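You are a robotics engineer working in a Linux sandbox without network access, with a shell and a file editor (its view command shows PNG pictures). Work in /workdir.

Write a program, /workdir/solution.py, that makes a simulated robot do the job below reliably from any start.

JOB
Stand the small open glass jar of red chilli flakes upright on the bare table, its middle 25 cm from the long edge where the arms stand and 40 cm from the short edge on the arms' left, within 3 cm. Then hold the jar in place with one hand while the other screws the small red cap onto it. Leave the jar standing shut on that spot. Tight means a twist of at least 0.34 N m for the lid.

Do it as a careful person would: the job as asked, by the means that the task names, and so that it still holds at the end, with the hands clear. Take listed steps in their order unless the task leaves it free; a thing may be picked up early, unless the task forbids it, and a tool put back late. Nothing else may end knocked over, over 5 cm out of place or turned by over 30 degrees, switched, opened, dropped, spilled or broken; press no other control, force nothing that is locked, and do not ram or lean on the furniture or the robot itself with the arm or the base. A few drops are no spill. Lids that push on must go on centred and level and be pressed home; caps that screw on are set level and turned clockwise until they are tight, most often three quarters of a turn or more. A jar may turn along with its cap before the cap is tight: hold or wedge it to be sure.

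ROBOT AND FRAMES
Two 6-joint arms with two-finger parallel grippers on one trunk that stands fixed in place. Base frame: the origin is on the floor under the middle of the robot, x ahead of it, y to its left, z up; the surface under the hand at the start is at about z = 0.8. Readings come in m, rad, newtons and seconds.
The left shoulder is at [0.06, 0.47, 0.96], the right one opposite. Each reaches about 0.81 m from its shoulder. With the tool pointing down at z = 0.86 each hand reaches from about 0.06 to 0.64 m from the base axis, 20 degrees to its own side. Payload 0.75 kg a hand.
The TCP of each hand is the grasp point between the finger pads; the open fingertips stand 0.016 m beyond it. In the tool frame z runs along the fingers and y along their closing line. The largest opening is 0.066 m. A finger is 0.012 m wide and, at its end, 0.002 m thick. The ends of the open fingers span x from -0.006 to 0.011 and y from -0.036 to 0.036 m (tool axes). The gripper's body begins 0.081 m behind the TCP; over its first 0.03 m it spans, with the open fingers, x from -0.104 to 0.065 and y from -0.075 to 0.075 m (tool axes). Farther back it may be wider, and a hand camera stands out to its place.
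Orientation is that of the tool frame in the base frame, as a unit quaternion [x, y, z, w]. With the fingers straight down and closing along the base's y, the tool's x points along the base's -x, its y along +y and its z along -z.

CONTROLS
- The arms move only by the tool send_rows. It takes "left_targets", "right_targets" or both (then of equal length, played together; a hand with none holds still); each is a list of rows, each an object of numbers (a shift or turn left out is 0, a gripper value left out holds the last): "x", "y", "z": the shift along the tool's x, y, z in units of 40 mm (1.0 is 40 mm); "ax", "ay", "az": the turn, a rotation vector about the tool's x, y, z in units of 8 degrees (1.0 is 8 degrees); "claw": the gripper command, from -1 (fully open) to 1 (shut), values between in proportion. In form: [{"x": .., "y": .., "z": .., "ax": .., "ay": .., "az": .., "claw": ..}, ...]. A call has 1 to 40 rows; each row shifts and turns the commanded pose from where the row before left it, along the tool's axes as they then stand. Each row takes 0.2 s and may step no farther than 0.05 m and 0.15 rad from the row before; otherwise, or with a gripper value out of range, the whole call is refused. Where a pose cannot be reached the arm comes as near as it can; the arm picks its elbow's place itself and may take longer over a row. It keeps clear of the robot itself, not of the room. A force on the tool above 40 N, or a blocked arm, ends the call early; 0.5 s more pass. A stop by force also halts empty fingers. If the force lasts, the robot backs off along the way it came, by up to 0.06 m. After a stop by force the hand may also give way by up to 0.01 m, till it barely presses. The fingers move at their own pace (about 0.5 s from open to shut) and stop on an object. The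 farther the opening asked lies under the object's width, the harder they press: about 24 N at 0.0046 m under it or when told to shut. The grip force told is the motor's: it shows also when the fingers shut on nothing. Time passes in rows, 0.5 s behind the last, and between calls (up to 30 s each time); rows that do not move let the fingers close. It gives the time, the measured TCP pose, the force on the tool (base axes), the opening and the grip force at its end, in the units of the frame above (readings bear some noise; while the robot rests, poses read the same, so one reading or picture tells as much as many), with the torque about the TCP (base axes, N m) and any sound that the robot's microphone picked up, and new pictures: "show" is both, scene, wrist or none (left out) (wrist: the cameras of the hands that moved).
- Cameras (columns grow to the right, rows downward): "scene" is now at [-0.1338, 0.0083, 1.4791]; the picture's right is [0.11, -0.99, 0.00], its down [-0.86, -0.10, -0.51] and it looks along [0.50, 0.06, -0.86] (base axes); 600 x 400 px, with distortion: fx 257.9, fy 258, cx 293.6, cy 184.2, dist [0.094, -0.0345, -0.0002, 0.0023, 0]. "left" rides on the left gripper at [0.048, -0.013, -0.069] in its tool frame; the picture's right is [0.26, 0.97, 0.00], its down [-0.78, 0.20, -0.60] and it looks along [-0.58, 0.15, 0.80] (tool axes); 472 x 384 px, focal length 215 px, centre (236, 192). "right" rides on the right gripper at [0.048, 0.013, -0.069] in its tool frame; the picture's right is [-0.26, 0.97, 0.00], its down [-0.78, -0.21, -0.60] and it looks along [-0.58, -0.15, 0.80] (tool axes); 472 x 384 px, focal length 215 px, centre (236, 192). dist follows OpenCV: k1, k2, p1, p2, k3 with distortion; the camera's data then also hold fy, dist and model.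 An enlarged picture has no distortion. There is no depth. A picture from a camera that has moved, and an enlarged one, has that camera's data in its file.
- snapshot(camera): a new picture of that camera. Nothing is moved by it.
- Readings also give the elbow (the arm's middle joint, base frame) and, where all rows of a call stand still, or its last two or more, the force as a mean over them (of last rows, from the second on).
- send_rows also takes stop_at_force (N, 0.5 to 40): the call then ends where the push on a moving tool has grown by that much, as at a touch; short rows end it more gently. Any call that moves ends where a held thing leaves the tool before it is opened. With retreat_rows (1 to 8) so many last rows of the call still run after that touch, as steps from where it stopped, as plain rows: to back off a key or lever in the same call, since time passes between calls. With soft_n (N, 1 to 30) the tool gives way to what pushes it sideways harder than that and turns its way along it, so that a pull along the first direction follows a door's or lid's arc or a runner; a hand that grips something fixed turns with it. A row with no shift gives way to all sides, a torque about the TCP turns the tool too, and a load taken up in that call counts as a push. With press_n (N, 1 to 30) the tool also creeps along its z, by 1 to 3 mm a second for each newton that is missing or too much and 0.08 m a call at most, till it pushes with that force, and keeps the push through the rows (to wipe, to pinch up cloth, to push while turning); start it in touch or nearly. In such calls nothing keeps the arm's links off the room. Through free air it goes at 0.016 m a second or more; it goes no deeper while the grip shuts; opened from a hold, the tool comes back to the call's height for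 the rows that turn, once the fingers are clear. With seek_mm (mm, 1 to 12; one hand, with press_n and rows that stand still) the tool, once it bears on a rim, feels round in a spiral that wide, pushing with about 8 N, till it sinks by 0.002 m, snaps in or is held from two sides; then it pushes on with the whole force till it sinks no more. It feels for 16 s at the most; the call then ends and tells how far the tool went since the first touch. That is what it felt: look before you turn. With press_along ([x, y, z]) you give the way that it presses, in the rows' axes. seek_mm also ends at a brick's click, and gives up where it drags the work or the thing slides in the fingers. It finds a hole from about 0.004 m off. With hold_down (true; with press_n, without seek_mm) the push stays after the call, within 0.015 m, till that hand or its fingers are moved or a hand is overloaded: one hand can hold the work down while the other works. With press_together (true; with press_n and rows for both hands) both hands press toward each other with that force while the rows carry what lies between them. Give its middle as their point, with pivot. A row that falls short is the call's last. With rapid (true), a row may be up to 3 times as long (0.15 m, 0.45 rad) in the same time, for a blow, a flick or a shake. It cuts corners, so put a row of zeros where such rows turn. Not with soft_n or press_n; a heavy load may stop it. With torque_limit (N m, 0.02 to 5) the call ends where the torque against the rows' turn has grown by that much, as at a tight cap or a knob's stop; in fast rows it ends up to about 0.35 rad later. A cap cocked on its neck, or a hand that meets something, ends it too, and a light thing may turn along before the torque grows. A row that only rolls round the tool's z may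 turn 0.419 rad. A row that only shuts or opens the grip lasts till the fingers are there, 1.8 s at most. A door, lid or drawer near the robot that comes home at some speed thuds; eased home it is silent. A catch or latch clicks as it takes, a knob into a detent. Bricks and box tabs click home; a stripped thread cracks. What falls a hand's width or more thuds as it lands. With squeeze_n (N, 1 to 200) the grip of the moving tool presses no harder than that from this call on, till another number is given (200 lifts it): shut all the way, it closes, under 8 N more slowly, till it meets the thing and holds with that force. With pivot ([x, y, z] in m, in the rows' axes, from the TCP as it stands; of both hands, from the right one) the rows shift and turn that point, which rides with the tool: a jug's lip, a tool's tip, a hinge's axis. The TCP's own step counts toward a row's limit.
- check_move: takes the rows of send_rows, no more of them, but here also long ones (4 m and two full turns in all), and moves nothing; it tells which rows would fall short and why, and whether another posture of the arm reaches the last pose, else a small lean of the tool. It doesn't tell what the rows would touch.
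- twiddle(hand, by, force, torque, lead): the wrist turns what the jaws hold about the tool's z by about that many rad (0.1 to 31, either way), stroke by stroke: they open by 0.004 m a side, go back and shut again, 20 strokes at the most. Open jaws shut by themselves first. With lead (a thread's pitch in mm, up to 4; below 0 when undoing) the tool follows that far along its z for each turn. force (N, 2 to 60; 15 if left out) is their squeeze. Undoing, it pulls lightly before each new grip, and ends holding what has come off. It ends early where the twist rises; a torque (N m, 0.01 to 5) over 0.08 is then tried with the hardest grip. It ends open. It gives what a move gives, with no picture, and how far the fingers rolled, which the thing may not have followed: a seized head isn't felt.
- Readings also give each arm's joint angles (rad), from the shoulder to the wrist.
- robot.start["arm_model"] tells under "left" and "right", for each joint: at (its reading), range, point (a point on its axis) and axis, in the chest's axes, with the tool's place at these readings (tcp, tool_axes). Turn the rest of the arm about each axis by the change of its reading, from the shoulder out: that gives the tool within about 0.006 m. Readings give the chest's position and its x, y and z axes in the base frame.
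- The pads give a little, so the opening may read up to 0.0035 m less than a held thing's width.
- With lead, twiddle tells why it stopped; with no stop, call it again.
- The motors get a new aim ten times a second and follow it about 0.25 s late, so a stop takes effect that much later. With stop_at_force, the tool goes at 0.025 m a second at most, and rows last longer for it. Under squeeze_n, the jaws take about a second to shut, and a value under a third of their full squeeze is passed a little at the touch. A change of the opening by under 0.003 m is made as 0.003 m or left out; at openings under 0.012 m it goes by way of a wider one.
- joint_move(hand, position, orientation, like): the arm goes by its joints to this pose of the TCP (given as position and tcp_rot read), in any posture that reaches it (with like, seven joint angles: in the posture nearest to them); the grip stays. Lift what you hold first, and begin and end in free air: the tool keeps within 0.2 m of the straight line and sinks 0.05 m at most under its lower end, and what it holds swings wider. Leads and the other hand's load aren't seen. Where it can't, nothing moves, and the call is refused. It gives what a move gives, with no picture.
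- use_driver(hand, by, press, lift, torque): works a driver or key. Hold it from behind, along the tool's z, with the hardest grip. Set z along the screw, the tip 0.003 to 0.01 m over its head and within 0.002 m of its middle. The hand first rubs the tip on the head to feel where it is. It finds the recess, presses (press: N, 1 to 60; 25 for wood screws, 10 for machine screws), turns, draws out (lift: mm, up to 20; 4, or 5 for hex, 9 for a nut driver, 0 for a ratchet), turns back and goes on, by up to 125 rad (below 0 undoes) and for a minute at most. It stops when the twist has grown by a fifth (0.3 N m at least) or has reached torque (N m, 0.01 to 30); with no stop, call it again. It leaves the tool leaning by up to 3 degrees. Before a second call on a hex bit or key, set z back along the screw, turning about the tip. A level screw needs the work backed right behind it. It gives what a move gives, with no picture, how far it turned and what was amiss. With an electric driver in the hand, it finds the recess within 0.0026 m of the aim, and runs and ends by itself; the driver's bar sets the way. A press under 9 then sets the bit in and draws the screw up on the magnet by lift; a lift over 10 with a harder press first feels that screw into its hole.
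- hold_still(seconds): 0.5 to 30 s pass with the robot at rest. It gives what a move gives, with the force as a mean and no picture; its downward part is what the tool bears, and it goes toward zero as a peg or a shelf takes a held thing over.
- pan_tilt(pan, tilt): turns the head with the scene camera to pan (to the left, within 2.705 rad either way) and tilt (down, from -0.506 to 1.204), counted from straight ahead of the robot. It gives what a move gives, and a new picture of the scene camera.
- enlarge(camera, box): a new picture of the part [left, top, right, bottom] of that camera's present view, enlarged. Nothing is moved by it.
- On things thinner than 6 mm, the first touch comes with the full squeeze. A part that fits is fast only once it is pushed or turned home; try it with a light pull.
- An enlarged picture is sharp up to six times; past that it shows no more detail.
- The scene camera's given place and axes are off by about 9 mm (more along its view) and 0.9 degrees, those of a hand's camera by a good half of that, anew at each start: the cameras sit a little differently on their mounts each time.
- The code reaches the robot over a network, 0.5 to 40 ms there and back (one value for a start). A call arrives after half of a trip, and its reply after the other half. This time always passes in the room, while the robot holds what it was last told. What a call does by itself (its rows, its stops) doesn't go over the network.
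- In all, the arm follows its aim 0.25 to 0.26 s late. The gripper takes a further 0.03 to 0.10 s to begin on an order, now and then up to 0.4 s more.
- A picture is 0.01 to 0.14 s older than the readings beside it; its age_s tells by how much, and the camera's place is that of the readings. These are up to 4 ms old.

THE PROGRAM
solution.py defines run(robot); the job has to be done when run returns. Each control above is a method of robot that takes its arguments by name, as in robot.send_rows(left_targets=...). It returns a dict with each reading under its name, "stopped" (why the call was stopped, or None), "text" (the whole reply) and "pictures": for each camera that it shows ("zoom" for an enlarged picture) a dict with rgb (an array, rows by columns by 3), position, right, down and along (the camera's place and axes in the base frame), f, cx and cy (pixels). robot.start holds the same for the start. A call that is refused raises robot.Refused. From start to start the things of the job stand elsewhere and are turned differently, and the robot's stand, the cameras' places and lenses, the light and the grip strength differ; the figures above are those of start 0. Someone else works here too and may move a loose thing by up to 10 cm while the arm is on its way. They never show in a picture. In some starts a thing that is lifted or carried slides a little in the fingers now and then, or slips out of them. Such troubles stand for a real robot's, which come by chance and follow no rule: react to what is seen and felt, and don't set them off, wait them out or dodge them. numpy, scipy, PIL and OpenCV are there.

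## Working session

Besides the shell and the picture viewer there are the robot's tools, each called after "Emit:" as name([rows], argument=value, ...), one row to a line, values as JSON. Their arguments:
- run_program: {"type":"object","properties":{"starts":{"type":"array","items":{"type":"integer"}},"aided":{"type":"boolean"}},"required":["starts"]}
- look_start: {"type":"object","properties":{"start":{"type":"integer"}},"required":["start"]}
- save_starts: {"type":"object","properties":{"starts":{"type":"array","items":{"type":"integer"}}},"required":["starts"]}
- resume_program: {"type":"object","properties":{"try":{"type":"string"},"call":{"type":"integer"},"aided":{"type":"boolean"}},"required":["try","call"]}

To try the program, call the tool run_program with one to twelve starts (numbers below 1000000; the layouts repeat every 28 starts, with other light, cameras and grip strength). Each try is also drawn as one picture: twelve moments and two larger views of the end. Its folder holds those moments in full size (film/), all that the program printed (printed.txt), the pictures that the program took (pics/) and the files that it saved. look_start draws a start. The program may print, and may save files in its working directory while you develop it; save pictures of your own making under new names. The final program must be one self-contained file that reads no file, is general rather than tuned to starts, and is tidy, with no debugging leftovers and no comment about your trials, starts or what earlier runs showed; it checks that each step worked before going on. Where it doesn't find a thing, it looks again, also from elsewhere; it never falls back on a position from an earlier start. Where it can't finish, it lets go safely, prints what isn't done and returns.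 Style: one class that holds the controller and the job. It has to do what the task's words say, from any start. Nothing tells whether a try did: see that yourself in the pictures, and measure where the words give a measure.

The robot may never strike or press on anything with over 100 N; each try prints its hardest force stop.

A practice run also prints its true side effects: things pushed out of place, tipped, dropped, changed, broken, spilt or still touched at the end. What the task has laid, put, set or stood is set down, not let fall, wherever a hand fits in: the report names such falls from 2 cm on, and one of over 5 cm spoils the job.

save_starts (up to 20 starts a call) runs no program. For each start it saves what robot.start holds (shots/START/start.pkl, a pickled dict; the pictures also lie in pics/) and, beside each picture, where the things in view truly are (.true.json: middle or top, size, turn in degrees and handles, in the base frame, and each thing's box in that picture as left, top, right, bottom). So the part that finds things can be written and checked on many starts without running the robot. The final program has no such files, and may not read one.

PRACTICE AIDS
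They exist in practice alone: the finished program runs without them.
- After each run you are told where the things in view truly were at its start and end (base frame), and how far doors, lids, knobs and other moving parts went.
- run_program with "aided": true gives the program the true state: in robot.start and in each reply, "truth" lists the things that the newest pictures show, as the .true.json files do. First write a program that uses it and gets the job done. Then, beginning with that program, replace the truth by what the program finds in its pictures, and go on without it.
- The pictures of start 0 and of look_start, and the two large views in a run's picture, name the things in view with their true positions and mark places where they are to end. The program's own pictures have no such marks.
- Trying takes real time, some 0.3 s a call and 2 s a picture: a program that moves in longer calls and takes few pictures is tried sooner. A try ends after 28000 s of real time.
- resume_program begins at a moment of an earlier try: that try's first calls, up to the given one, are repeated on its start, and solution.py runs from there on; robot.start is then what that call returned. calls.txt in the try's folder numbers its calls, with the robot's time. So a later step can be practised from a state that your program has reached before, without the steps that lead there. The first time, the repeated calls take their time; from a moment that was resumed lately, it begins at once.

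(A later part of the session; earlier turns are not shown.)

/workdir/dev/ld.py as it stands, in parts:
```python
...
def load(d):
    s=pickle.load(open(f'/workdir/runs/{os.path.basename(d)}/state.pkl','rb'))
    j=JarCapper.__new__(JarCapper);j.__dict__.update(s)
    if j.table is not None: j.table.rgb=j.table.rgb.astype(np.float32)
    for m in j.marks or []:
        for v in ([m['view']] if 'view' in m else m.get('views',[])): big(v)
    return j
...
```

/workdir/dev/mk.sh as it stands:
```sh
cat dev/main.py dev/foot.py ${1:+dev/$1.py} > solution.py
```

Emit:
run_program(starts=[1012,1013,1014,1015,1016,1017,1018,1019,1020,1021,1022,1023], aided=false)

```text
start 1012: the program ran to its end; ended at 249 s after 205 calls; force stops 0; side effects: none; picture: runs/036_start1012/film.png
truly, at the start (base frame, m): spice jar middle [0.44, -0.261, 0.858], turned -90.0 degrees; lid middle [0.4, 0.07, 0.809], turned -90.0 degrees; cereal bowl middle [0.44, -0.261, 0.834], turned -90.0 degrees; onion piece middle [0.69, -0.281, 0.82], turned 49.0 degrees; onion piece middle [0.696, -0.308, 0.822], turned -90.0 degrees; onion piece middle [0.715, -0.337, 0.83], turned -87.0 degrees; onion piece middle [0.71, -0.277, 0.82], turned -90.0 degrees; onion piece middle [0.71, -0.342, 0.822], turned -90.0 degrees; onion piece middle [0.708, -0.259, 0.82], turned 47.0 degrees; onion piece middle [0.713, -0.381, 0.822], turned -90.0 degrees; onion piece middle [0.724, -0.286, 0.822], turned -90.0 degrees; onion piece middle [0.74, -0.361, 0.832], turned -91.0 degrees; onion piece middle [0.731, -0.255, 0.82], turned -149.0 degrees; onion piece middle [0.736, -0.27, 0.821], turned -90.0 degrees; onion piece middle [0.759, -0.326, 0.836], turned -92.0 degrees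; onion piece middle [0.76, -0.344, 0.836], turned -92.0 degrees
truly, at the end (base frame, m): spice jar middle [0.506, 0.14, 0.85], turned -66.0 degrees; plank table top [0.82, -0.39, 0.8], turned -90.0 degrees; cereal bowl middle [0.44, -0.261, 0.834], turned -90.0 degrees; kitchen scale tare button middle [0.574, 0.34, 0.819], slid to -0.0 (shut 0.0, open 0.002); lid middle [0.506, 0.14, 0.895], turned 0.0 degrees
truly, parts that move: kitchen scale tare button slides from 0 (shut) to 2 (open) mm: -0 at the start, -0 to -0 on the way, -0 at the end
The jar stands shut on its spot.

start 1013: the program ran to its end; ended at 240 s after 184 calls; force stops 0; side effects: none; picture: runs/036_start1013/film.png
truly, at the start (base frame, m): spice jar middle [0.39, -0.174, 0.858], turned -90.0 degrees; plank table top [0.77, -0.39, 0.8], turned -90.0 degrees; cereal bowl middle [0.39, -0.174, 0.834], turned -90.0 degrees; lid middle [0.35, 0.07, 0.809], turned -90.0 degrees; onion piece middle [0.63, -0.286, 0.82], turned -145.0 degrees; onion piece middle [0.64, -0.281, 0.82], turned 49.0 degrees; onion piece middle [0.646, -0.308, 0.822], turned -90.0 degrees; onion piece middle [0.658, -0.259, 0.82], turned 47.0 degrees; onion piece middle [0.66, -0.277, 0.82], turned -90.0 degrees; onion piece middle [0.665, -0.337, 0.83], turned -87.0 degrees; onion piece middle [0.66, -0.342, 0.822], turned -90.0 degrees; onion piece middle [0.671, -0.325, 0.829], turned -89.0 degrees; onion piece middle [0.663, -0.381, 0.822], turned -90.0 degrees; onion piece middle [0.681, -0.255, 0.82], turned -149.0 degrees; onion piece middle [0.686, -0.27, 0.821], turned -90.0 degrees; onion piece middle [0.686, -0.24, 0.82], turned -33.0 degrees
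truly, at the end (base frame, m): spice jar middle [0.465, 0.131, 0.85], turned -79.0 degrees; plank table top [0.77, -0.39, 0.8], turned -90.0 degrees; lid middle [0.465, 0.131, 0.895], turned 14.0 degrees; cereal bowl middle [0.39, -0.174, 0.834], turned -90.0 degrees; kitchen scale middle [0.61, 0.395, 0.809], turned -90.0 degrees
truly, parts that move: kitchen scale tare button slides from 0 (shut) to 2 (open) mm: -0 at the start, -0 to -0 on the way, -0 at the end
The jar stands shut on its spot.

start 1014: the program ran to its end; ended at 413 s after 353 calls; force stops 0; side effects: spice chilli tipped; picture: runs/036_start1014/film.png
truly, at the start (base frame, m): spice jar middle [0.44, -0.253, 0.858], turned -90.0 degrees; plank table top [0.82, -0.39, 0.8], turned -90.0 degrees; lid middle [0.4, 0.07, 0.809], turned -90.0 degrees; cereal bowl middle [0.44, -0.253, 0.834], turned -90.0 degrees; onion piece middle [0.69, -0.282, 0.82], turned 49.0 degrees
truly, at the end (base frame, m): spice jar middle [0.4, -0.01, 0.822], turned -37.0 degrees; plank table top [0.82, -0.39, 0.8], turned -90.0 degrees; lid middle [0.457, 0.372, 0.809], turned -91.0 degrees; cereal bowl middle [0.44, -0.253, 0.834], turned -90.0 degrees
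truly, parts that move: kitchen scale tare button slides from 0 (shut) to 2 (open) mm: -0 at the start, -0 to -0 on the way, -0 at the end
Setback: the jar has slid in the fingers.
Setback: the jar is nowhere to be seen.
Setback: the jar is nowhere to be seen.
Setback: the jar is nowhere to be seen.
Setback: the jar is nowhere to be seen.
Setback: the jar is nowhere to be seen.
Setback: the jar is nowhere to be seen.
Setback: the jar is nowhere to be seen.
Setback: the jar is nowhere to be seen.
Setback: the jar is nowhere to be seen.
Setback: the jar is nowhere to be seen.
Setback: the jar is nowhere to be seen.
Setback: the jar is nowhere to be seen.
Setback: the jar is nowhere to be seen.
Not done: standing the jar on its spot, setting the cap on, screwing it tight, the last check.

start 1015: the program ran to its end; ended at 245 s after 196 calls; force stops 0; side effects: none; picture: runs/036_start1015/film.png
truly, at the start (base frame, m): spice jar middle [0.316, -0.11, 0.858], turned -90.0 degrees; cereal bowl middle [0.316, -0.11, 0.834], turned -90.0 degrees; lid middle [0.4, 0.07, 0.809], turned -90.0 degrees; onion piece middle [0.69, -0.281, 0.82], turned 49.0 degrees; onion piece middle [0.708, -0.259, 0.82], turned 47.0 degrees; onion piece middle [0.696, -0.308, 0.822], turned -90.0 degrees; onion piece middle [0.71, -0.277, 0.82], turned -90.0 degrees
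truly, at the end (base frame, m): spice jar middle [0.503, 0.139, 0.85], turned -92.0 degrees; plank table top [0.82, -0.39, 0.8], turned -90.0 degrees; kitchen scale tare button middle [0.574, 0.34, 0.819], slid to -0.0 (shut 0.0, open 0.002); lid middle [0.503, 0.139, 0.895], turned 14.0 degrees
truly, parts that move: kitchen scale tare button slides from 0 (shut) to 2 (open) mm: -0 at the start, -0 to -0 on the way, -0 at the end
The jar stands shut on its spot.

start 1016: the program ran to its end; ended at 262 s after 211 calls; force stops 0; side effects: none; picture: runs/036_start1016/film.png
truly, at the start (base frame, m): spice jar middle [0.42, -0.16, 0.858], turned -90.0 degrees; lid middle [0.35, 0.02, 0.809], turned -90.0 degrees; cereal bowl middle [0.42, -0.16, 0.834], turned -90.0 degrees; kitchen scale tare button middle [0.524, 0.29, 0.819], slid to -0.0 (shut 0.0, open 0.002); onion piece middle [0.64, -0.332, 0.82], turned 49.0 degrees; onion piece middle [0.646, -0.358, 0.822], turned -90.0 degrees; onion piece middle [0.658, -0.309, 0.82], turned 47.0 degrees; kitchen scale middle [0.61, 0.345, 0.809], turned -90.0 degrees; onion piece middle [0.659, -0.327, 0.82], turned -90.0 degrees; onion piece middle [0.681, -0.306, 0.82], turned -149.0 degrees
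truly, at the end (base frame, m): spice jar middle [0.451, 0.086, 0.85], turned -80.0 degrees; plank table top [0.77, -0.44, 0.8], turned -90.0 degrees; kitchen scale tare button middle [0.524, 0.29, 0.819], slid to -0.0 (shut 0.0, open 0.002); cereal bowl middle [0.42, -0.16, 0.834], turned -90.0 degrees
truly, parts that move: kitchen scale tare button slides from 0 (shut) to 2 (open) mm: -0 at the start, -0 to -0 on the way, -0 at the end
Setback: the jar has slid in the fingers.
The jar stands shut on its spot.

start 1017: the program ran to its end; ended at 243 s after 197 calls; force stops 0; side effects: none; picture: runs/036_start1017/film.png
truly, at the start (base frame, m): spice jar middle [0.39, -0.268, 0.858], turned -90.0 degrees; plank table top [0.77, -0.44, 0.8], turned -90.0 degrees; lid middle [0.35, 0.02, 0.809], turned -90.0 degrees; cereal bowl middle [0.39, -0.268, 0.834], turned -90.0 degrees; onion piece middle [0.629, -0.336, 0.82], turned -145.0 degrees; onion piece middle [0.646, -0.358, 0.822], turned -90.0 degrees; onion piece middle [0.665, -0.388, 0.83], turned -87.0 degrees; onion piece middle [0.64, -0.332, 0.82], turned 49.0 degrees; onion piece middle [0.66, -0.392, 0.822], turned -90.0 degrees; onion piece middle [0.663, -0.431, 0.822], turned -90.0 degrees; onion piece middle [0.653, -0.351, 0.822], turned -90.0 degrees; onion piece middle [0.67, -0.376, 0.829], turned -89.0 degrees; onion piece middle [0.679, -0.384, 0.833], turned -91.0 degrees; onion piece middle [0.672, -0.425, 0.822], turned -90.0 degrees; onion piece middle [0.663, -0.344, 0.822], turned -90.0 degrees; onion piece middle [0.659, -0.327, 0.82], turned -90.0 degrees
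truly, at the end (base frame, m): spice jar middle [0.455, 0.091, 0.85], turned -67.0 degrees; plank table top [0.77, -0.44, 0.8], turned -90.0 degrees; cereal bowl middle [0.39, -0.268, 0.834], turned -90.0 degrees; kitchen scale tare button middle [0.524, 0.29, 0.819], slid to -0.0 (shut 0.0, open 0.002); lid middle [0.455, 0.091, 0.895], turned 1.0 degrees
truly, parts that move: kitchen scale tare button slides from 0 (shut) to 2 (open) mm: -0 at the start, -0 to -0 on the way, -0 at the end
The jar stands shut on its spot.

start 1018: the program ran to its end; ended at 308 s after 248 calls; force stops 2, the hardest at 40 N; side effects: none; picture: runs/036_start1018/film.png
truly, at the start (base frame, m): spice jar middle [0.44, -0.236, 0.858], turned -90.0 degrees; plank table top [0.82, -0.39, 0.8], turned -90.0 degrees; lid middle [0.4, 0.07, 0.809], turned -90.0 degrees; cereal bowl middle [0.44, -0.236, 0.834], turned -90.0 degrees
truly, at the end (base frame, m): spice jar middle [0.496, 0.13, 0.85], turned -57.0 degrees; plank table top [0.82, -0.39, 0.8], turned -90.0 degrees; cereal bowl middle [0.44, -0.236, 0.834], turned -90.0 degrees; lid middle [0.496, 0.13, 0.895], turned 14.0 degrees
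truly, parts that move: kitchen scale tare button slides from 0 (shut) to 2 (open) mm: -0 at the start, -0 to -0 on the way, -0 at the end
Setback: the jar has slid in the fingers.
The jar stands shut on its spot.

start 1019: the program ran to its end; ended at 238 s after 180 calls; force stops 0; side effects: none; picture: runs/036_start1019/film.png
truly, at the start (base frame, m): spice jar middle [0.264, -0.11, 0.858], turned -90.0 degrees; cereal bowl middle [0.264, -0.11, 0.834], turned -90.0 degrees; lid middle [0.35, 0.07, 0.809], turned -90.0 degrees; kitchen scale tare button middle [0.524, 0.34, 0.819], slid to -0.0 (shut 0.0, open 0.002); onion piece middle [0.64, -0.282, 0.82], turned 49.0 degrees; onion piece middle [0.658, -0.259, 0.82], turned 47.0 degrees; onion piece middle [0.646, -0.308, 0.822], turned -90.0 degrees; onion piece middle [0.659, -0.277, 0.82], turned -90.0 degrees; onion piece middle [0.681, -0.256, 0.82], turned -149.0 degrees; onion piece middle [0.706, -0.249, 0.821], turned -90.0 degrees
truly, at the end (base frame, m): spice jar middle [0.463, 0.128, 0.85], turned -99.0 degrees; plank table top [0.77, -0.39, 0.8], turned -90.0 degrees; kitchen scale tare button middle [0.524, 0.34, 0.819], slid to -0.0 (shut 0.0, open 0.002); lid middle [0.463, 0.128, 0.895], turned 10.0 degrees; kitchen scale middle [0.61, 0.395, 0.809], turned -90.0 degrees
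truly, parts that move: kitchen scale tare button slides from 0 (shut) to 2 (open) mm: -0 at the start, -0 to -0 on the way, -0 at the end
The jar stands shut on its spot.

start 1020: the program ran to its end; ended at 244 s after 203 calls; force stops 0; side effects: none; picture: runs/036_start1020/film.png
truly, at the start (base frame, m): spice jar middle [0.39, -0.312, 0.858], turned -90.0 degrees; plank table top [0.77, -0.44, 0.8], turned -90.0 degrees; lid middle [0.35, 0.02, 0.809], turned -90.0 degrees; cereal bowl middle [0.39, -0.312, 0.834], turned -90.0 degrees; onion piece middle [0.629, -0.336, 0.82], turned -145.0 degrees; onion piece middle [0.64, -0.332, 0.82], turned 49.0 degrees
truly, at the end (base frame, m): spice jar middle [0.446, 0.083, 0.85], turned -58.0 degrees; plank table top [0.77, -0.44, 0.8], turned -90.0 degrees; cereal bowl middle [0.39, -0.312, 0.834], turned -90.0 degrees; kitchen scale tare button middle [0.524, 0.29, 0.819], slid to -0.0 (shut 0.0, open 0.002); kitchen scale middle [0.61, 0.345, 0.809], turned -90.0 degrees
truly, parts that move: kitchen scale tare button slides from 0 (shut) to 2 (open) mm: -0 at the start, -0 to -0 on the way, -0 at the end
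The jar stands shut on its spot.

start 1021: the program ran to its end; ended at 249 s after 205 calls; force stops 1, the hardest at 61 N; side effects: none; picture: runs/036_start1021/film.png
truly, at the start (base frame, m): spice jar middle [0.39, -0.239, 0.858], turned -90.0 degrees; lid middle [0.35, 0.02, 0.809], turned -90.0 degrees; cereal bowl middle [0.39, -0.239, 0.834], turned -90.0 degrees
truly, at the end (base frame, m): spice jar middle [0.453, 0.089, 0.85], turned -71.0 degrees; plank table top [0.77, -0.44, 0.8], turned -90.0 degrees; cereal bowl middle [0.39, -0.239, 0.834], turned -90.0 degrees; kitchen scale middle [0.61, 0.345, 0.809], turned -90.0 degrees; lid middle [0.453, 0.089, 0.895], turned 11.0 degrees
truly, parts that move: kitchen scale tare button slides from 0 (shut) to 2 (open) mm: -0 at the start, -0 to -0 on the way, -0 at the end
The jar stands shut on its spot.

start 1022: the program ran to its end; ended at 261 s after 224 calls; force stops 0; side effects: none; picture: runs/036_start1022/film.png
truly, at the start (base frame, m): spice jar middle [0.39, -0.29, 0.858], turned -90.0 degrees; plank table top [0.77, -0.39, 0.8], turned -90.0 degrees; cereal bowl middle [0.39, -0.29, 0.834], turned -90.0 degrees; lid middle [0.35, 0.07, 0.809], turned -90.0 degrees; onion piece middle [0.63, -0.286, 0.82], turned -145.0 degrees; onion piece middle [0.64, -0.281, 0.82], turned 49.0 degrees; onion piece middle [0.646, -0.308, 0.822], turned -90.0 degrees; onion piece middle [0.665, -0.337, 0.83], turned -87.0 degrees; onion piece middle [0.66, -0.342, 0.822], turned -90.0 degrees; onion piece middle [0.66, -0.277, 0.82], turned -90.0 degrees; onion piece middle [0.658, -0.259, 0.82], turned 47.0 degrees; onion piece middle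 [0.671, -0.325, 0.829], turned -89.0 degrees; onion piece middle [0.663, -0.381, 0.822], turned -90.0 degrees; onion piece middle [0.681, -0.313, 0.83], turned -89.0 degrees; onion piece middle [0.69, -0.361, 0.832], turned -91.0 degrees; onion piece middle [0.686, -0.27, 0.821], turned -90.0 degrees
truly, at the end (base frame, m): spice jar middle [0.463, 0.131, 0.85], turned -67.0 degrees; plank table top [0.77, -0.39, 0.8], turned -90.0 degrees; cereal bowl middle [0.39, -0.29, 0.834], turned -90.0 degrees; kitchen scale tare button middle [0.524, 0.34, 0.819], slid to -0.0 (shut 0.0, open 0.002); lid middle [0.463, 0.131, 0.895], turned -1.0 degrees; kitchen scale middle [0.61, 0.395, 0.809], turned -90.0 degrees
truly, parts that move: kitchen scale tare button slides from 0 (shut) to 2 (open) mm: -0 at the start, -0 to -0 on the way, -0 at the end
The jar stands shut on its spot.

start 1023: the program ran to its end; ended at 245 s after 202 calls; force stops 0; side effects: none; picture: runs/036_start1023/film.png
truly, at the start (base frame, m): spice jar middle [0.39, -0.061, 0.858], turned -90.0 degrees; lid middle [0.35, 0.07, 0.809], turned -90.0 degrees; cereal bowl middle [0.39, -0.061, 0.834], turned -90.0 degrees; kitchen scale middle [0.61, 0.395, 0.809], turned -90.0 degrees
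truly, at the end (base frame, m): spice jar middle [0.466, 0.139, 0.85], turned -82.0 degrees; plank table top [0.77, -0.39, 0.8], turned -90.0 degrees; lid middle [0.466, 0.139, 0.895], turned -63.0 degrees; kitchen scale middle [0.61, 0.395, 0.809], turned -90.0 degrees
truly, parts that move: kitchen scale tare button slides from 0 (shut) to 2 (open) mm: -0 at the start, -0 to -0 on the way, -0 at the end
The jar stands shut on its spot.
```

View /workdir/runs/036_start1014/film.png

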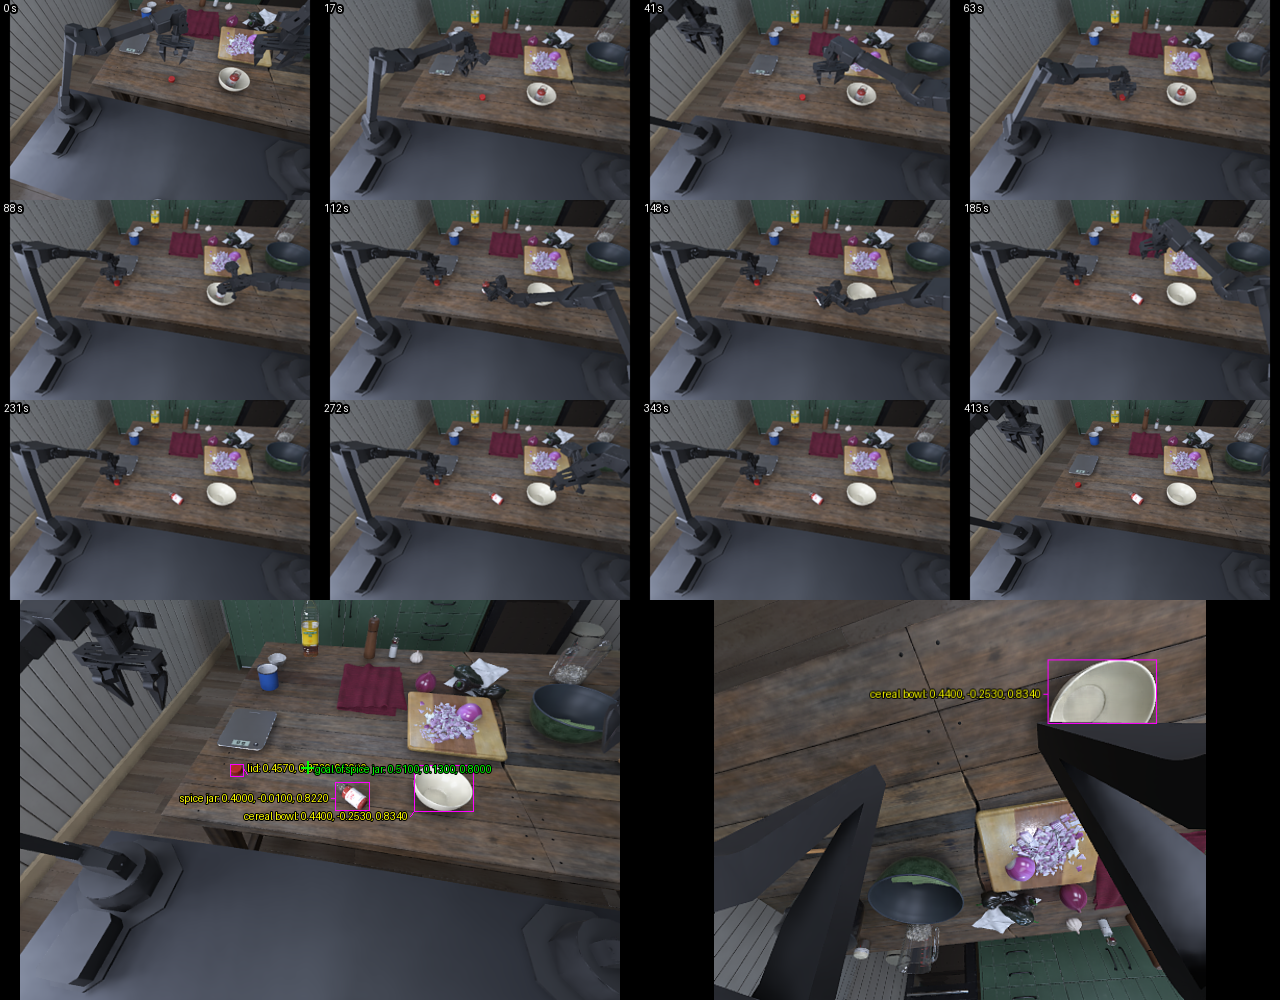

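```bash
cd /workdir; cp solution.py dev/old/final_036.py; sed -n 50,110p runs/036_start1014/calls.txt | tr '\n' ';'; echo; ls runs/036_start1014/pics | grep png | sed -n 1,60p | tr '\n' ' '; echo; grep -v "s \(send_rows\|joint_move\|enlarge\)$" runs/036_start1018/calls.txt runs/036_start1021/calls.txt; cat dev/v.py dev/s13.py
```

```text
50 75.2 s send_rows;51 76.0 s send_rows;52 78.2 s send_rows;53 78.9 s send_rows;54 82.6 s send_rows;55 83.3 s send_rows;56 85.3 s send_rows;57 86.0 s send_rows;58 88.0 s send_rows;59 88.7 s send_rows;60 90.5 s send_rows;61 91.3 s send_rows;62 93.6 s send_rows;63 96.3 s send_rows;64 97.0 s send_rows;65 99.6 s send_rows;66 100.3 s send_rows;67 101.8 s send_rows;68 102.7 s send_rows;69 104.0 s send_rows;70 105.3 s joint_move;71 106.6 s send_rows;72 107.3 s send_rows;73 108.9 s send_rows;74 109.8 s send_rows;75 110.5 s send_rows;76 112.5 s send_rows;77 113.2 s send_rows;78 115.4 s send_rows;79 116.1 s send_rows;80 118.7 s send_rows;81 119.4 s send_rows;82 122.8 s send_rows;83 123.5 s send_rows;84 127.5 s send_rows;85 128.2 s send_rows;86 132.8 s send_rows;87 133.6 s send_rows;88 138.8 s send_rows;89 139.5 s send_rows;90 144.8 s send_rows;91 145.5 s send_rows;92 148.2 s send_rows;93 149.1 s send_rows;94 149.8 s send_rows;95 151.8 s send_rows;96 153.1 s send_rows;97 156.5 s joint_move;98 157.2 s joint_move;99 157.2 s enlarge;100 157.3 s enlarge;101 157.5 s enlarge;102 157.7 s enlarge;103 157.8 s enlarge;104 158.0 s enlarge;105 158.2 s enlarge;106 158.2 s enlarge;107 160.3 s send_rows;108 161.0 s send_rows;109 163.5 s send_rows;110 164.2 s send_rows;
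000_left.png 000_right.png 000_scene.png 006_scene.png 007_scene.png 008_zoom.png 009_zoom.png 010_zoom.png 011_zoom.png 012_zoom.png 013_zoom.png 015_left.png 018_left.png 021_left.png 027_right.png 030_right.png 033_right.png 037_zoom.png 038_zoom.png 039_zoom.png 040_zoom.png 041_zoom.png 042_zoom.png 045_left.png 047_left.png 050_left.png 052_left.png 054_left.png 057_zoom.png 058_zoom.png 059_zoom.png 062_right.png 064_right.png 067_right.png 069_right.png 072_right.png 074_right.png 078_right.png 081_right.png 088_right.png 091_right.png 094_right.png 096_right.png 099_right.png 101_right.png 104_right.png 106_right.png 109_right.png 111_right.png 115_left.png 121_zoom.png 122_zoom.png 123_zoom.png 124_zoom.png 125_zoom.png 126_zoom.png 127_zoom.png 128_zoom.png 130_right.png 132_right.png 
runs/036_start1018/calls.txt:5 7.5 s pan_tilt
runs/036_start1018/calls.txt:6 7.5 s snapshot
runs/036_start1021/calls.txt:5 7.8 s pan_tilt
runs/036_start1021/calls.txt:6 7.8 s snapshot
from ld import *
j=load(sys.argv[1]);calls=[int(a) for a in sys.argv[2:]];ims=[];lab=[]
for m in j.marks:
    if m['call'] not in calls: continue
    if m['tag']=='locate':
        th=cap if m['name']=='cap' else jar
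        p=m['pose']
        if p is None:
            p=m['starts'][0]
            for k in range(2): (p,),_=fit([m['view']],[(th,p,m['spread'])])
        ims.append(draw(m['view'],[(th,p)]));lab.append(m['call'])
    else:
        for v in m['views']: ims.append(draw(v,[(jar,m['jar']),(cap,m['cap'])]));lab.append(m['call'])
mont(ims,'o.png',min(4,len(ims)),1,lab)
RESUME=('027_start42',156)
CALL=205
def restore(j,run,call):
    S=pickle.load(open('/workdir/runs/%s/state.pkl'%run,'rb'))
    for d in S['drives']:
        if d['call']<=call: j.aim[d['hand']]=d['aim'];j.pressing[d['hand']]=True
    m=[m for m in S['marks'] if m['tag']=='gauge' and m['call']<=call][-1]
    j.jar.pose,j.cap.pose=m['jar'],m['cap']
    j.cap.grasp=np.linalg.inv(m['tool']['left'])@m['cap'] if m['held'] else None
def script(j,spy):
    restore(j,RESUME[0],CALL)
    o=j.gauge()
    for k in range(8):
        j.ease(np.r_[-o[:2]-0.002*k*unit(o[:2]),0.003],touching=True);o=j.gauge()
        print('jar foot',mm(j.foot(j.jar)),j.robot.truth('spice jar')['centre'])
        if np.hypot(*o[:2])<0.0015: break
```

```bash
cd /workdir; python3 - <<'EOF'
import cv2,numpy as np,json
T=[]
for n in ['078','081','088','091','094','096','099','101','104','106','109','111']:
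    im=cv2.imread('runs/036_start1014/pics/%s_right.png'%n);d=json.load(open('runs/036_start1014/pics/%s_right.json'%n))
    print(n,np.round(d.get('position'),3),np.round(d.get('along'),2))
    im=cv2.resize(im,(378,307));cv2.putText(im,n,(4,18),0,0.6,(0,255,255),2);T.append(im)
cv2.imwrite('dev/o.png',np.vstack([np.hstack(T[i:i+4]) for i in (0,4,8)]))
EOF
```

```text
078 [0.396 0.002 0.922] [ 0.72  0.53 -0.44]
081 [0.399 0.001 0.89 ] [ 0.73  0.54 -0.42]
088 [ 0.423 -0.02   0.848] [0.71 0.58 0.4 ]
091 [ 0.423 -0.021  0.829] [0.71 0.58 0.39]
094 [ 0.423 -0.021  0.828] [0.71 0.58 0.39]
096 [ 0.42  -0.021  0.86 ] [0.72 0.58 0.38]
099 [0.437 0.003 0.874] [0.71 0.57 0.41]
101 [0.44  0.006 0.874] [0.71 0.58 0.41]
104 [0.463 0.039 0.862] [0.72 0.57 0.39]
106 [0.439 0.006 0.858] [0.72 0.58 0.39]
109 [ 0.403 -0.04   0.858] [0.71 0.58 0.4 ]
111 [ 0.368 -0.088  0.857] [0.7  0.58 0.41]
```

View /workdir/dev/o.png

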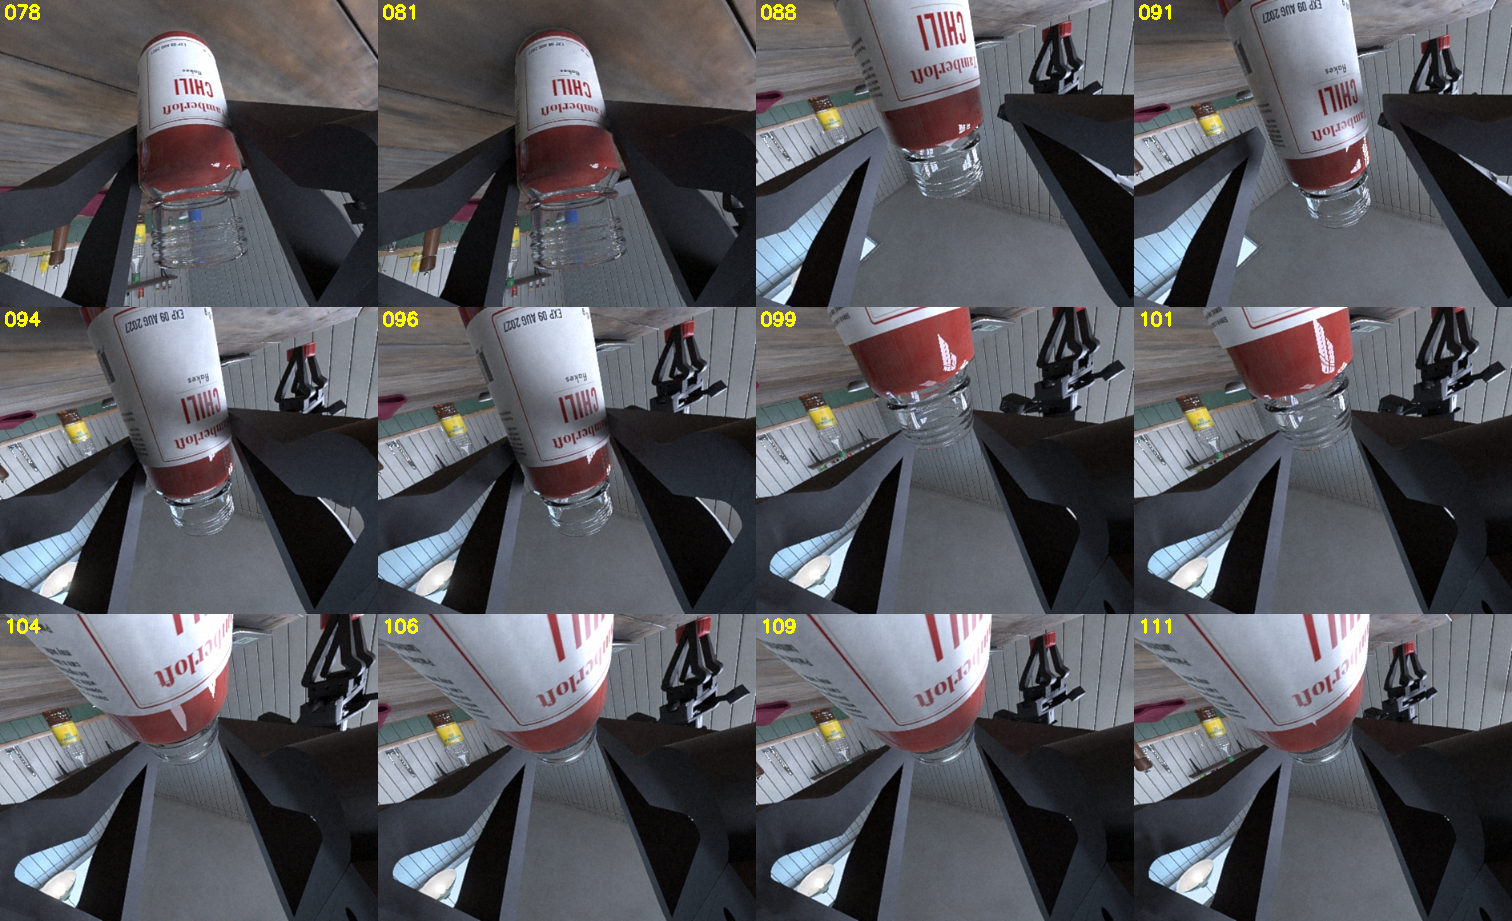

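```bash
cd /workdir; sh dev/mk.sh; cat dev/tr.py; cat dev/ld.py
```

```text
import pickle,sys,numpy as np
L=pickle.load(open(f'/workdir/runs/{sys.argv[1]}/log.pkl','rb'));a,b=int(sys.argv[2]),int(sys.argv[3])
for i,(n,k,o) in enumerate(L):
    if a<=i<=b:
        t={x['name']:x for x in o.get('truth') or []}
        print(i,n[:5],o.get('time'),'R',o.get('right_position'),o.get('right_finger_gap'),'L',o.get('left_position'),o.get('left_finger_gap'),*[(m[:3],t[m]['centre'],t[m]['tilt'],t[m]['yaw']) for m in('spice jar','lid') if m in t])
import pickle,sys,glob,os,numpy as np,cv2
sys.path.insert(0,'/workdir/dev')
exec(open('/workdir/dev/main.py').read())
from mont import mont
np.set_printoptions(precision=4,suppress=True,linewidth=200)
def big(v):
    v.rgb=v.rgb.astype(np.float32)
    if not hasattr(v,'play'): v.play=(0.003,0.001)
def load(d):
    s=pickle.load(open(f'/workdir/runs/{os.path.basename(d)}/state.pkl','rb'))
    j=JarCapper.__new__(JarCapper);j.__dict__.update(s)
    if j.table is not None: j.table.rgb=j.table.rgb.astype(np.float32)
    for m in j.marks or []:
        for v in ([m['view']] if 'view' in m else m.get('views',[])): big(v)
    return j
def mm(x): return (np.asarray(x)*1000).round(1)
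def dg(x): return np.degrees(x).round(2)
cap,jar=SimpleNamespace(**CAP),SimpleNamespace(**JAR)
def draw(v,items,size=330,gain=1.3):
    P=np.vstack([project(v.K,v.pose,place(p,np.vstack([ring(0.028,-0.005),ring(0.028,t.height+0.005)]))) for t,p in items])
    lo=np.maximum(P.min(0),0);hi=np.minimum(P.max(0),v.rgb.shape[1::-1]);c=(lo+hi)/2;s=size/max((hi-lo).max(),10)
    A=np.array([[s,0,size/2-s*c[0]],[0,s,size/2-s*c[1]]])
    im=cv2.warpAffine(np.clip(v.rgb[...,::-1]*gain,0,255).astype(np.uint8),A,(size,size),flags=cv2.INTER_CUBIC)
    for t,p in items:
        for q in project(v.K,v.pose,place(p,outline(t,p,v)[0])): cv2.circle(im,tuple(np.round(A@np.r_[q,1]).astype(int).clip(-999,9999)),1,(0,255,0),-1)
    return im
```

Emit:
run_program(starts=[1014,1018,1021], aided=true)

```text
start 1014: the program ran to its end; ended at 276 s after 224 calls; force stops 0; side effects: none; picture: runs/037_start1014/film.png
truly, at the start (base frame, m): spice jar middle [0.44, -0.253, 0.858], turned -90.0 degrees; plank table top [0.82, -0.39, 0.8], turned -90.0 degrees; lid middle [0.4, 0.07, 0.809], turned -90.0 degrees; cereal bowl middle [0.44, -0.253, 0.834], turned -90.0 degrees; onion piece middle [0.69, -0.282, 0.82], turned 49.0 degrees
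truly, at the end (base frame, m): spice jar middle [0.508, 0.14, 0.85], turned -71.0 degrees; plank table top [0.82, -0.39, 0.8], turned -90.0 degrees; cereal bowl middle [0.44, -0.253, 0.834], turned -90.0 degrees; kitchen scale tare button middle [0.574, 0.34, 0.819], slid to -0.0 (shut 0.0, open 0.002); lid middle [0.508, 0.14, 0.895], turned -5.0 degrees
truly, parts that move: kitchen scale tare button slides from 0 (shut) to 2 (open) mm: -0 at the start, -0 to -0 on the way, -0 at the end
Setback: the jar slipped out of the fingers. The jar stands shut on its spot.

start 1018: the program ran to its end; ended at 234 s after 189 calls; force stops 0; side effects: none; picture: runs/037_start1018/film.png
truly, at the start (base frame, m): spice jar middle [0.44, -0.236, 0.858], turned -90.0 degrees; plank table top [0.82, -0.39, 0.8], turned -90.0 degrees; lid middle [0.4, 0.07, 0.809], turned -90.0 degrees; cereal bowl middle [0.44, -0.236, 0.834], turned -90.0 degrees
truly, at the end (base frame, m): spice jar middle [0.493, 0.134, 0.85], turned -58.0 degrees; plank table top [0.82, -0.39, 0.8], turned -90.0 degrees; cereal bowl middle [0.44, -0.236, 0.834], turned -90.0 degrees; lid middle [0.493, 0.134, 0.895], turned 13.0 degrees
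truly, parts that move: kitchen scale tare button slides from 0 (shut) to 2 (open) mm: -0 at the start, -0 to -0 on the way, -0 at the end
The jar stands shut on its spot.

start 1021: the program ran to its end; ended at 378 s after 311 calls; force stops 2, the hardest at 42 N; side effects: none; picture: runs/037_start1021/film.png
truly, at the start (base frame, m): spice jar middle [0.39, -0.239, 0.858], turned -90.0 degrees; lid middle [0.35, 0.02, 0.809], turned -90.0 degrees; cereal bowl middle [0.39, -0.239, 0.834], turned -90.0 degrees
truly, at the end (base frame, m): spice jar middle [0.452, 0.09, 0.85], turned -76.0 degrees; plank table top [0.77, -0.44, 0.8], turned -90.0 degrees; cereal bowl middle [0.39, -0.239, 0.834], turned -90.0 degrees; kitchen scale middle [0.61, 0.345, 0.809], turned -90.0 degrees; lid middle [0.452, 0.09, 0.895], turned 15.0 degrees
truly, parts that move: kitchen scale tare button slides from 0 (shut) to 2 (open) mm: -0 at the start, -0 to -0 on the way, -0 at the end
Setback: the jar has slid in the fingers. Setback: the jar has slid in the fingers. Setback: the jar has slid in the fingers. Setback: the jar has slid in the fingers. The jar stands shut on its spot.
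```

```bash
cd /workdir; grep -n "^   !#" runs/037_start1021/out.txt | cut -c1-420; echo; grep -n -B7 -A4 -m2 "^   !#.*stopped" runs/037_start1021/out.txt | cut -c1-200; echo; awk '/== shift_jar/{c++} c==1' runs/037_start1014/out.txt | head -14 | cut -c1-200
```

```text
53:   !#55 send_rows stopped in row 1 (left hand): the force on the tool passed its limit at 40 N (the readings are from after the stop); the commanded pose is now the measured one
62:   !#61 send_rows stopped in row 1 (left hand): the force on the tool passed its limit at 42 N (the readings are from after the stop); the commanded pose is now the measured one

46-    drive #49 l send at [352.6  20.3 821.5] miss [-1.1  0.2 -3. ] 0.3 F [-2.1, 7.3, 23.7] tw -0.08 rMz 0.04 gap 66.0 el 1.16 t 71.6
47-    drive #50 l send at [352.6  20.3 821.5] miss [-1.   0.1 -3. ] 0.3 F [-1.8, 5.9, 24.4] tw -0.06 rMz 0.02 gap 66.0 el 1.16 t 72.3
48-    drive #51 l send at [352.6  20.3 821.5] miss [-1.1  0.2 -3. ] 0.3 F [-8.5, 17.1, 24.3] tw -0.06 rMz 0.02 gap 66.0 el 1.16 t 73.1
49-    drive #52 l send at [352.6  20.3 821.5] miss [-1.1  0.2 -3. ] 0.3 F [-8.1, 16.5, 26.8] tw -0.03 rMz 0.04 gap 66.0 el 1.16 t 73.8
50-  locate #53 cap shares [0.99 0.99] foot [351.8  20.3 800. ] tilt [-0.  0.] -truth [1.8 0.3 0. ] (tilt 0) tcp-foot [ 0.9 -0.  21.5] gap 66.0
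51-      nearby 0.40 
52-    drive #54 l send at [352.7  20.3 821.5] miss [-0.9  0.  -3. ] 0.3 F [-4.6, 11.5, 30.3] tw -0.03 rMz 0.07 gap 66.0 el 1.16 t 75.5
53:   !#55 send_rows stopped in row 1 (left hand): the force on the tool passed its limit at 40 N (the readings are from after the stop); the commanded pose is now the measured one
54-    drive #55 l send at [352.4  20.3 821.5] miss [-0.6 -0.  -3. ] 0.2 F [6.6, -10.8, 4.4] tw -0.02 rMz -0.05 gap 66.0 el 1.16 t 76.5
55-    drive #56 l send at [352.7  20.2 821.5] miss [-0.9  0.1 -3. ] 0.4 F [3.8, -3.0, 23.9] tw 0.01 rMz -0.01 gap 66.0 el 1.16 t 77.8
56-    drive #57 l send at [352.7  20.2 821.5] miss [-0.9  0.1 -3. ] 0.4 F [-12.0, 21.0, 17.8] tw -0.00 rMz 0.00 gap 66.0 el 1.16 t 78.5
57-    drive #58 l send at [352.6  20.3 821.6] miss [-0.8  0.  -3. ] 0.3 F [-14.8, 26.6, 18.5] tw 0.07 rMz 0.02 gap 66.0 el 1.16 t 79.2
58-    drive #59 l send at [352.6  20.3 821.5] miss [-0.8  0.  -3. ] 0.3 F [-7.6, 16.1, 23.7] tw 0.06 rMz -0.01 gap 66.0 el 1.16 t 80.0
59-  locate #60 cap shares [0.94 0.94] foot [351.7  20.2 799.9] tilt [-0.  0.] -truth [ 1.7  0.2 -0.1] (tilt 0) tcp-foot [ 0.9 -0.1 21.5] gap 66.0
60-      nearby 0.40 
61-== shut cap #60 t 80.7
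62:   !#61 send_rows stopped in row 1 (left hand): the force on the tool passed its limit at 42 N (the readings are from after the stop); the commanded pose is now the measured one
63-  locate #63 cap shares [0.96 0.96] foot [351.8  18.7 800. ] tilt [-0.  0.] -truth [1.8 0.7 0. ] (tilt 0) tcp-foot [ 0.7  0.6 21.7] gap 37.2
64-      nearby 0.40 
65-    drive #64 l send at [352.9  17.8 832.5] miss [-0.4  1.5  7.2] 0.3 F [1.2, -0.5, -8.3] tw 0.01 rMz -0.03 gap 37.2 el 1.13 t 85.5
66-  locate #65 cap shares [0.98 0.98 0.98] foot [352.2  16.5 812.5] tilt [0.2 0.8] -truth [ 1.2  0.6 -0.5] (tilt 0) tcp-foot [ 0.7  0.7 21.8] gap 37.2

== shift_jar #101 t 140.2
    drive #102 r send at [448.7  55.5 895.4] miss [1.4 0.9 5.7] 0.7 F [10.5, 12.2, -11.3]  rMz -0.02 gap 40.8 el 1.61 t 142.2
  locate #103 jar shares [0.49 0.49 0.48] foot [447.8  55.2 832.2] tilt [0.9 0.2] -truth [-5.5 -1.6  0.2] (tilt 1) tcp-foot [ 0.7  0.1 63.1] gap 40.8
    drive #104 r send at [461.3  78.4 900.9] miss [ 1.3 -1.1  0.2] 0.3 F [-11.7, -13.4, 3.3]  rMz -0.08 gap 40.8 el 1.48 t 145.1
  locate #105 jar shares [0.48 0.48 0.47] foot [461.6  78.6 837.6] tilt [-0.  0.] -truth [-5.5 -1.3  0.6] (tilt 0) tcp-foot [-0.2  0.  63.1] gap 40.8
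    drive #106 r send at [475.1  96.9 901.6] miss [ 0.   1.4 -0.5] 0.3 F [-11.5, -16.0, 2.6]  rMz 0.07 gap 40.8 el 1.35 t 147.9
  locate #107 jar shares [0.52 0.52 0.52] foot [475.2  97.5 838.2] tilt [ 0.4 -0.1] -truth [-5.5 -1.5  0.2] (tilt 0) tcp-foot [ 0.2 -0.2 63.1] gap 40.8
    drive #108 r send at [488.2 118.5 900.2] miss [-0.7  0.7  0.9] 0.4 F [-14.6, -17.0, 3.8]  rMz -0.04 gap 40.8 el 1.19 t 150.6
  locate #109 jar shares [0.48 0.48 0.46] foot [488.7 119.1 837.1] tilt [-0.2  0. ] -truth [-5.5 -0.9  0.1] (tilt 0) tcp-foot [-0.5 -0.1 63.1] gap 40.8
    drive #110 r send at [500.7 138.9 899.2] miss [-0.7  1.3  1.9] 0.4 F [-16.8, -20.5, 3.3]  rMz -0.03 gap 40.8 el 1.00 t 153.3
  locate #111 jar shares [0.51 0.51 0.48] foot [500.6 139.6 836.4] tilt [0.5 0. ] -truth [-6.  -0.4  0.4] (tilt 1) tcp-foot [ 0.3 -0.1 63.1] gap 40.8
== set_down jar #111 t 154.1
    drive #112 r send at [500.6 140.9 863.3] miss [-0.1 -1.5 -2.2] 0.2 F [-13.6, -18.5, 8.4]  rMz 0.01 gap 40.8 el 0.97 t 157.0
  locate #113 jar shares [0.48 0.48 0.47] foot [500.7 141.2 800.2] tilt [ 0.  -0.3] -truth [-6.3 -1.1  0.2] (tilt 0) tcp-foot [-0.1 -0.2 63.1] gap 40.8
```

```bash
cd /workdir; python3 - <<'EOF'
import re
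for r in ['036_start1021','036_start1018']:
    L=[l.split() for l in open('runs/%s/calls.txt'%r)]
    t=[float(l[1]) for l in L]
    print(r,' '.join('%s%s:%.1f'%(l[0],l[3][0],b-a) for l,a,b in zip(L[1:],t,t[1:]) if int(l[0])<135))
EOF
```

```text
036_start1021 2j:0.8 3s:1.9 4j:0.8 5p:1.1 6s:0.0 7e:0.0 8e:0.1 9e:0.1 10e:0.1 11e:0.0 12e:0.1 13s:2.4 14s:0.7 15s:6.1 16s:0.7 17s:7.0 18s:0.7 19s:2.1 20s:3.6 21j:0.7 22s:3.7 23s:0.7 24s:4.8 25s:0.7 26s:3.4 27s:0.7 28s:4.5 29j:0.7 30e:0.6 31e:0.1 32e:0.2 33e:0.2 34e:0.1 35e:0.0 36s:5.4 37s:0.8 38s:2.8 39s:0.7 40s:2.7 41s:0.8 42s:0.7 43s:0.9 44s:0.7 45s:0.7 46s:0.7 47s:1.0 48s:0.7 49s:0.7 50s:0.8 51s:0.7 52s:0.7 53s:0.7 54s:0.9 55s:0.7 56s:0.8 57s:0.7 58s:0.7 59s:0.7 60s:0.7 61s:1.0 62s:1.0 63s:0.7 64s:1.3 65s:0.7 66s:3.8 67e:0.0 68e:0.1 69e:0.2 70s:3.1 71s:0.7 72s:2.2 73s:0.7 74s:3.5 75s:0.7 76s:1.8 77s:0.7 78s:2.1 79s:0.7 80s:2.0 81s:0.7 82s:2.3 83s:2.5 84s:0.7 85s:2.8 86s:0.7 87s:1.5 88s:1.4 89s:1.3 90j:1.2 91s:1.3 92s:0.8 93s:0.7 94s:1.9 95s:0.7 96s:1.9 97s:0.7 98s:2.3 99s:0.7 100s:2.0 101s:0.7 102s:2.6 103s:0.8 104s:1.5 105s:1.0 106s:0.7 107s:0.7 108s:1.8 109s:0.7 110s:0.7 111s:2.0 112s:0.7 113s:1.3 114s:3.2 115s:0.7 116s:2.4 117s:1.1 118s:0.7 119e:0.1 120s:1.6 121s:0.9 122s:1.7 123s:0.7 124e:0.1 125s:1.4 126s:0.7 127e:0.0 128s:1.0 129s:0.7 130e:0.1 131s:0.9 132s:0.8 133e:0.0 134s:2.0
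036_start1018 2j:0.7 3s:2.0 4j:0.7 5p:1.1 6s:0.0 7e:0.1 8e:0.0 9e:0.1 10e:0.1 11e:0.0 12e:0.1 13s:2.4 14s:0.7 15s:5.9 16s:0.7 17s:6.8 18s:0.8 19s:2.1 20s:3.6 21j:0.7 22s:3.7 23s:0.7 24s:4.7 25s:0.7 26s:3.2 27s:0.8 28s:4.1 29j:0.7 30e:0.6 31e:0.1 32e:0.2 33e:0.2 34e:0.2 35e:0.0 36s:5.1 37s:0.7 38s:2.9 39s:0.7 40s:2.9 41s:1.2 42s:0.7 43s:0.7 44s:0.8 45s:0.7 46s:0.7 47s:1.7 48s:0.7 49s:1.4 50s:0.7 51s:3.9 52e:0.0 53e:0.0 54e:0.2 55s:3.2 56s:0.7 57s:2.1 58s:0.7 59s:3.6 60s:0.7 61s:1.8 62s:0.8 63s:2.1 64s:0.7 65s:2.0 66s:0.7 67s:2.1 68s:2.4 69s:0.7 70s:2.7 71s:0.7 72s:1.5 73s:1.0 74s:1.3 75j:1.3 76j:1.2 77s:0.7 78s:1.7 79s:0.7 80s:1.9 81s:0.8 82s:2.2 83s:0.7 84s:2.6 85s:0.7 86s:0.8 87s:3.7 88s:0.7 89s:3.3 90s:0.8 91s:2.9 92s:0.7 93s:3.0 94s:0.7 95s:5.0 96s:0.7 97s:4.2 98s:0.7 99s:4.1 100s:0.7 101s:3.3 102s:0.9 103s:0.8 104s:1.6 105j:3.3 106j:0.7 107e:0.0 108e:0.1 109e:0.2 110e:0.2 111e:0.0 112e:0.2 113j:3.2 114s:1.4 115s:1.2 116s:0.7 117s:1.9 118s:0.7 119s:1.5 120s:0.7 121s:2.3 122s:0.7 123s:1.8 124s:0.7 125s:2.7 126s:0.7 127s:1.6 128s:0.9 129s:0.8 130s:0.7 131s:0.7 132s:2.2 133s:1.0 134s:0.7
```

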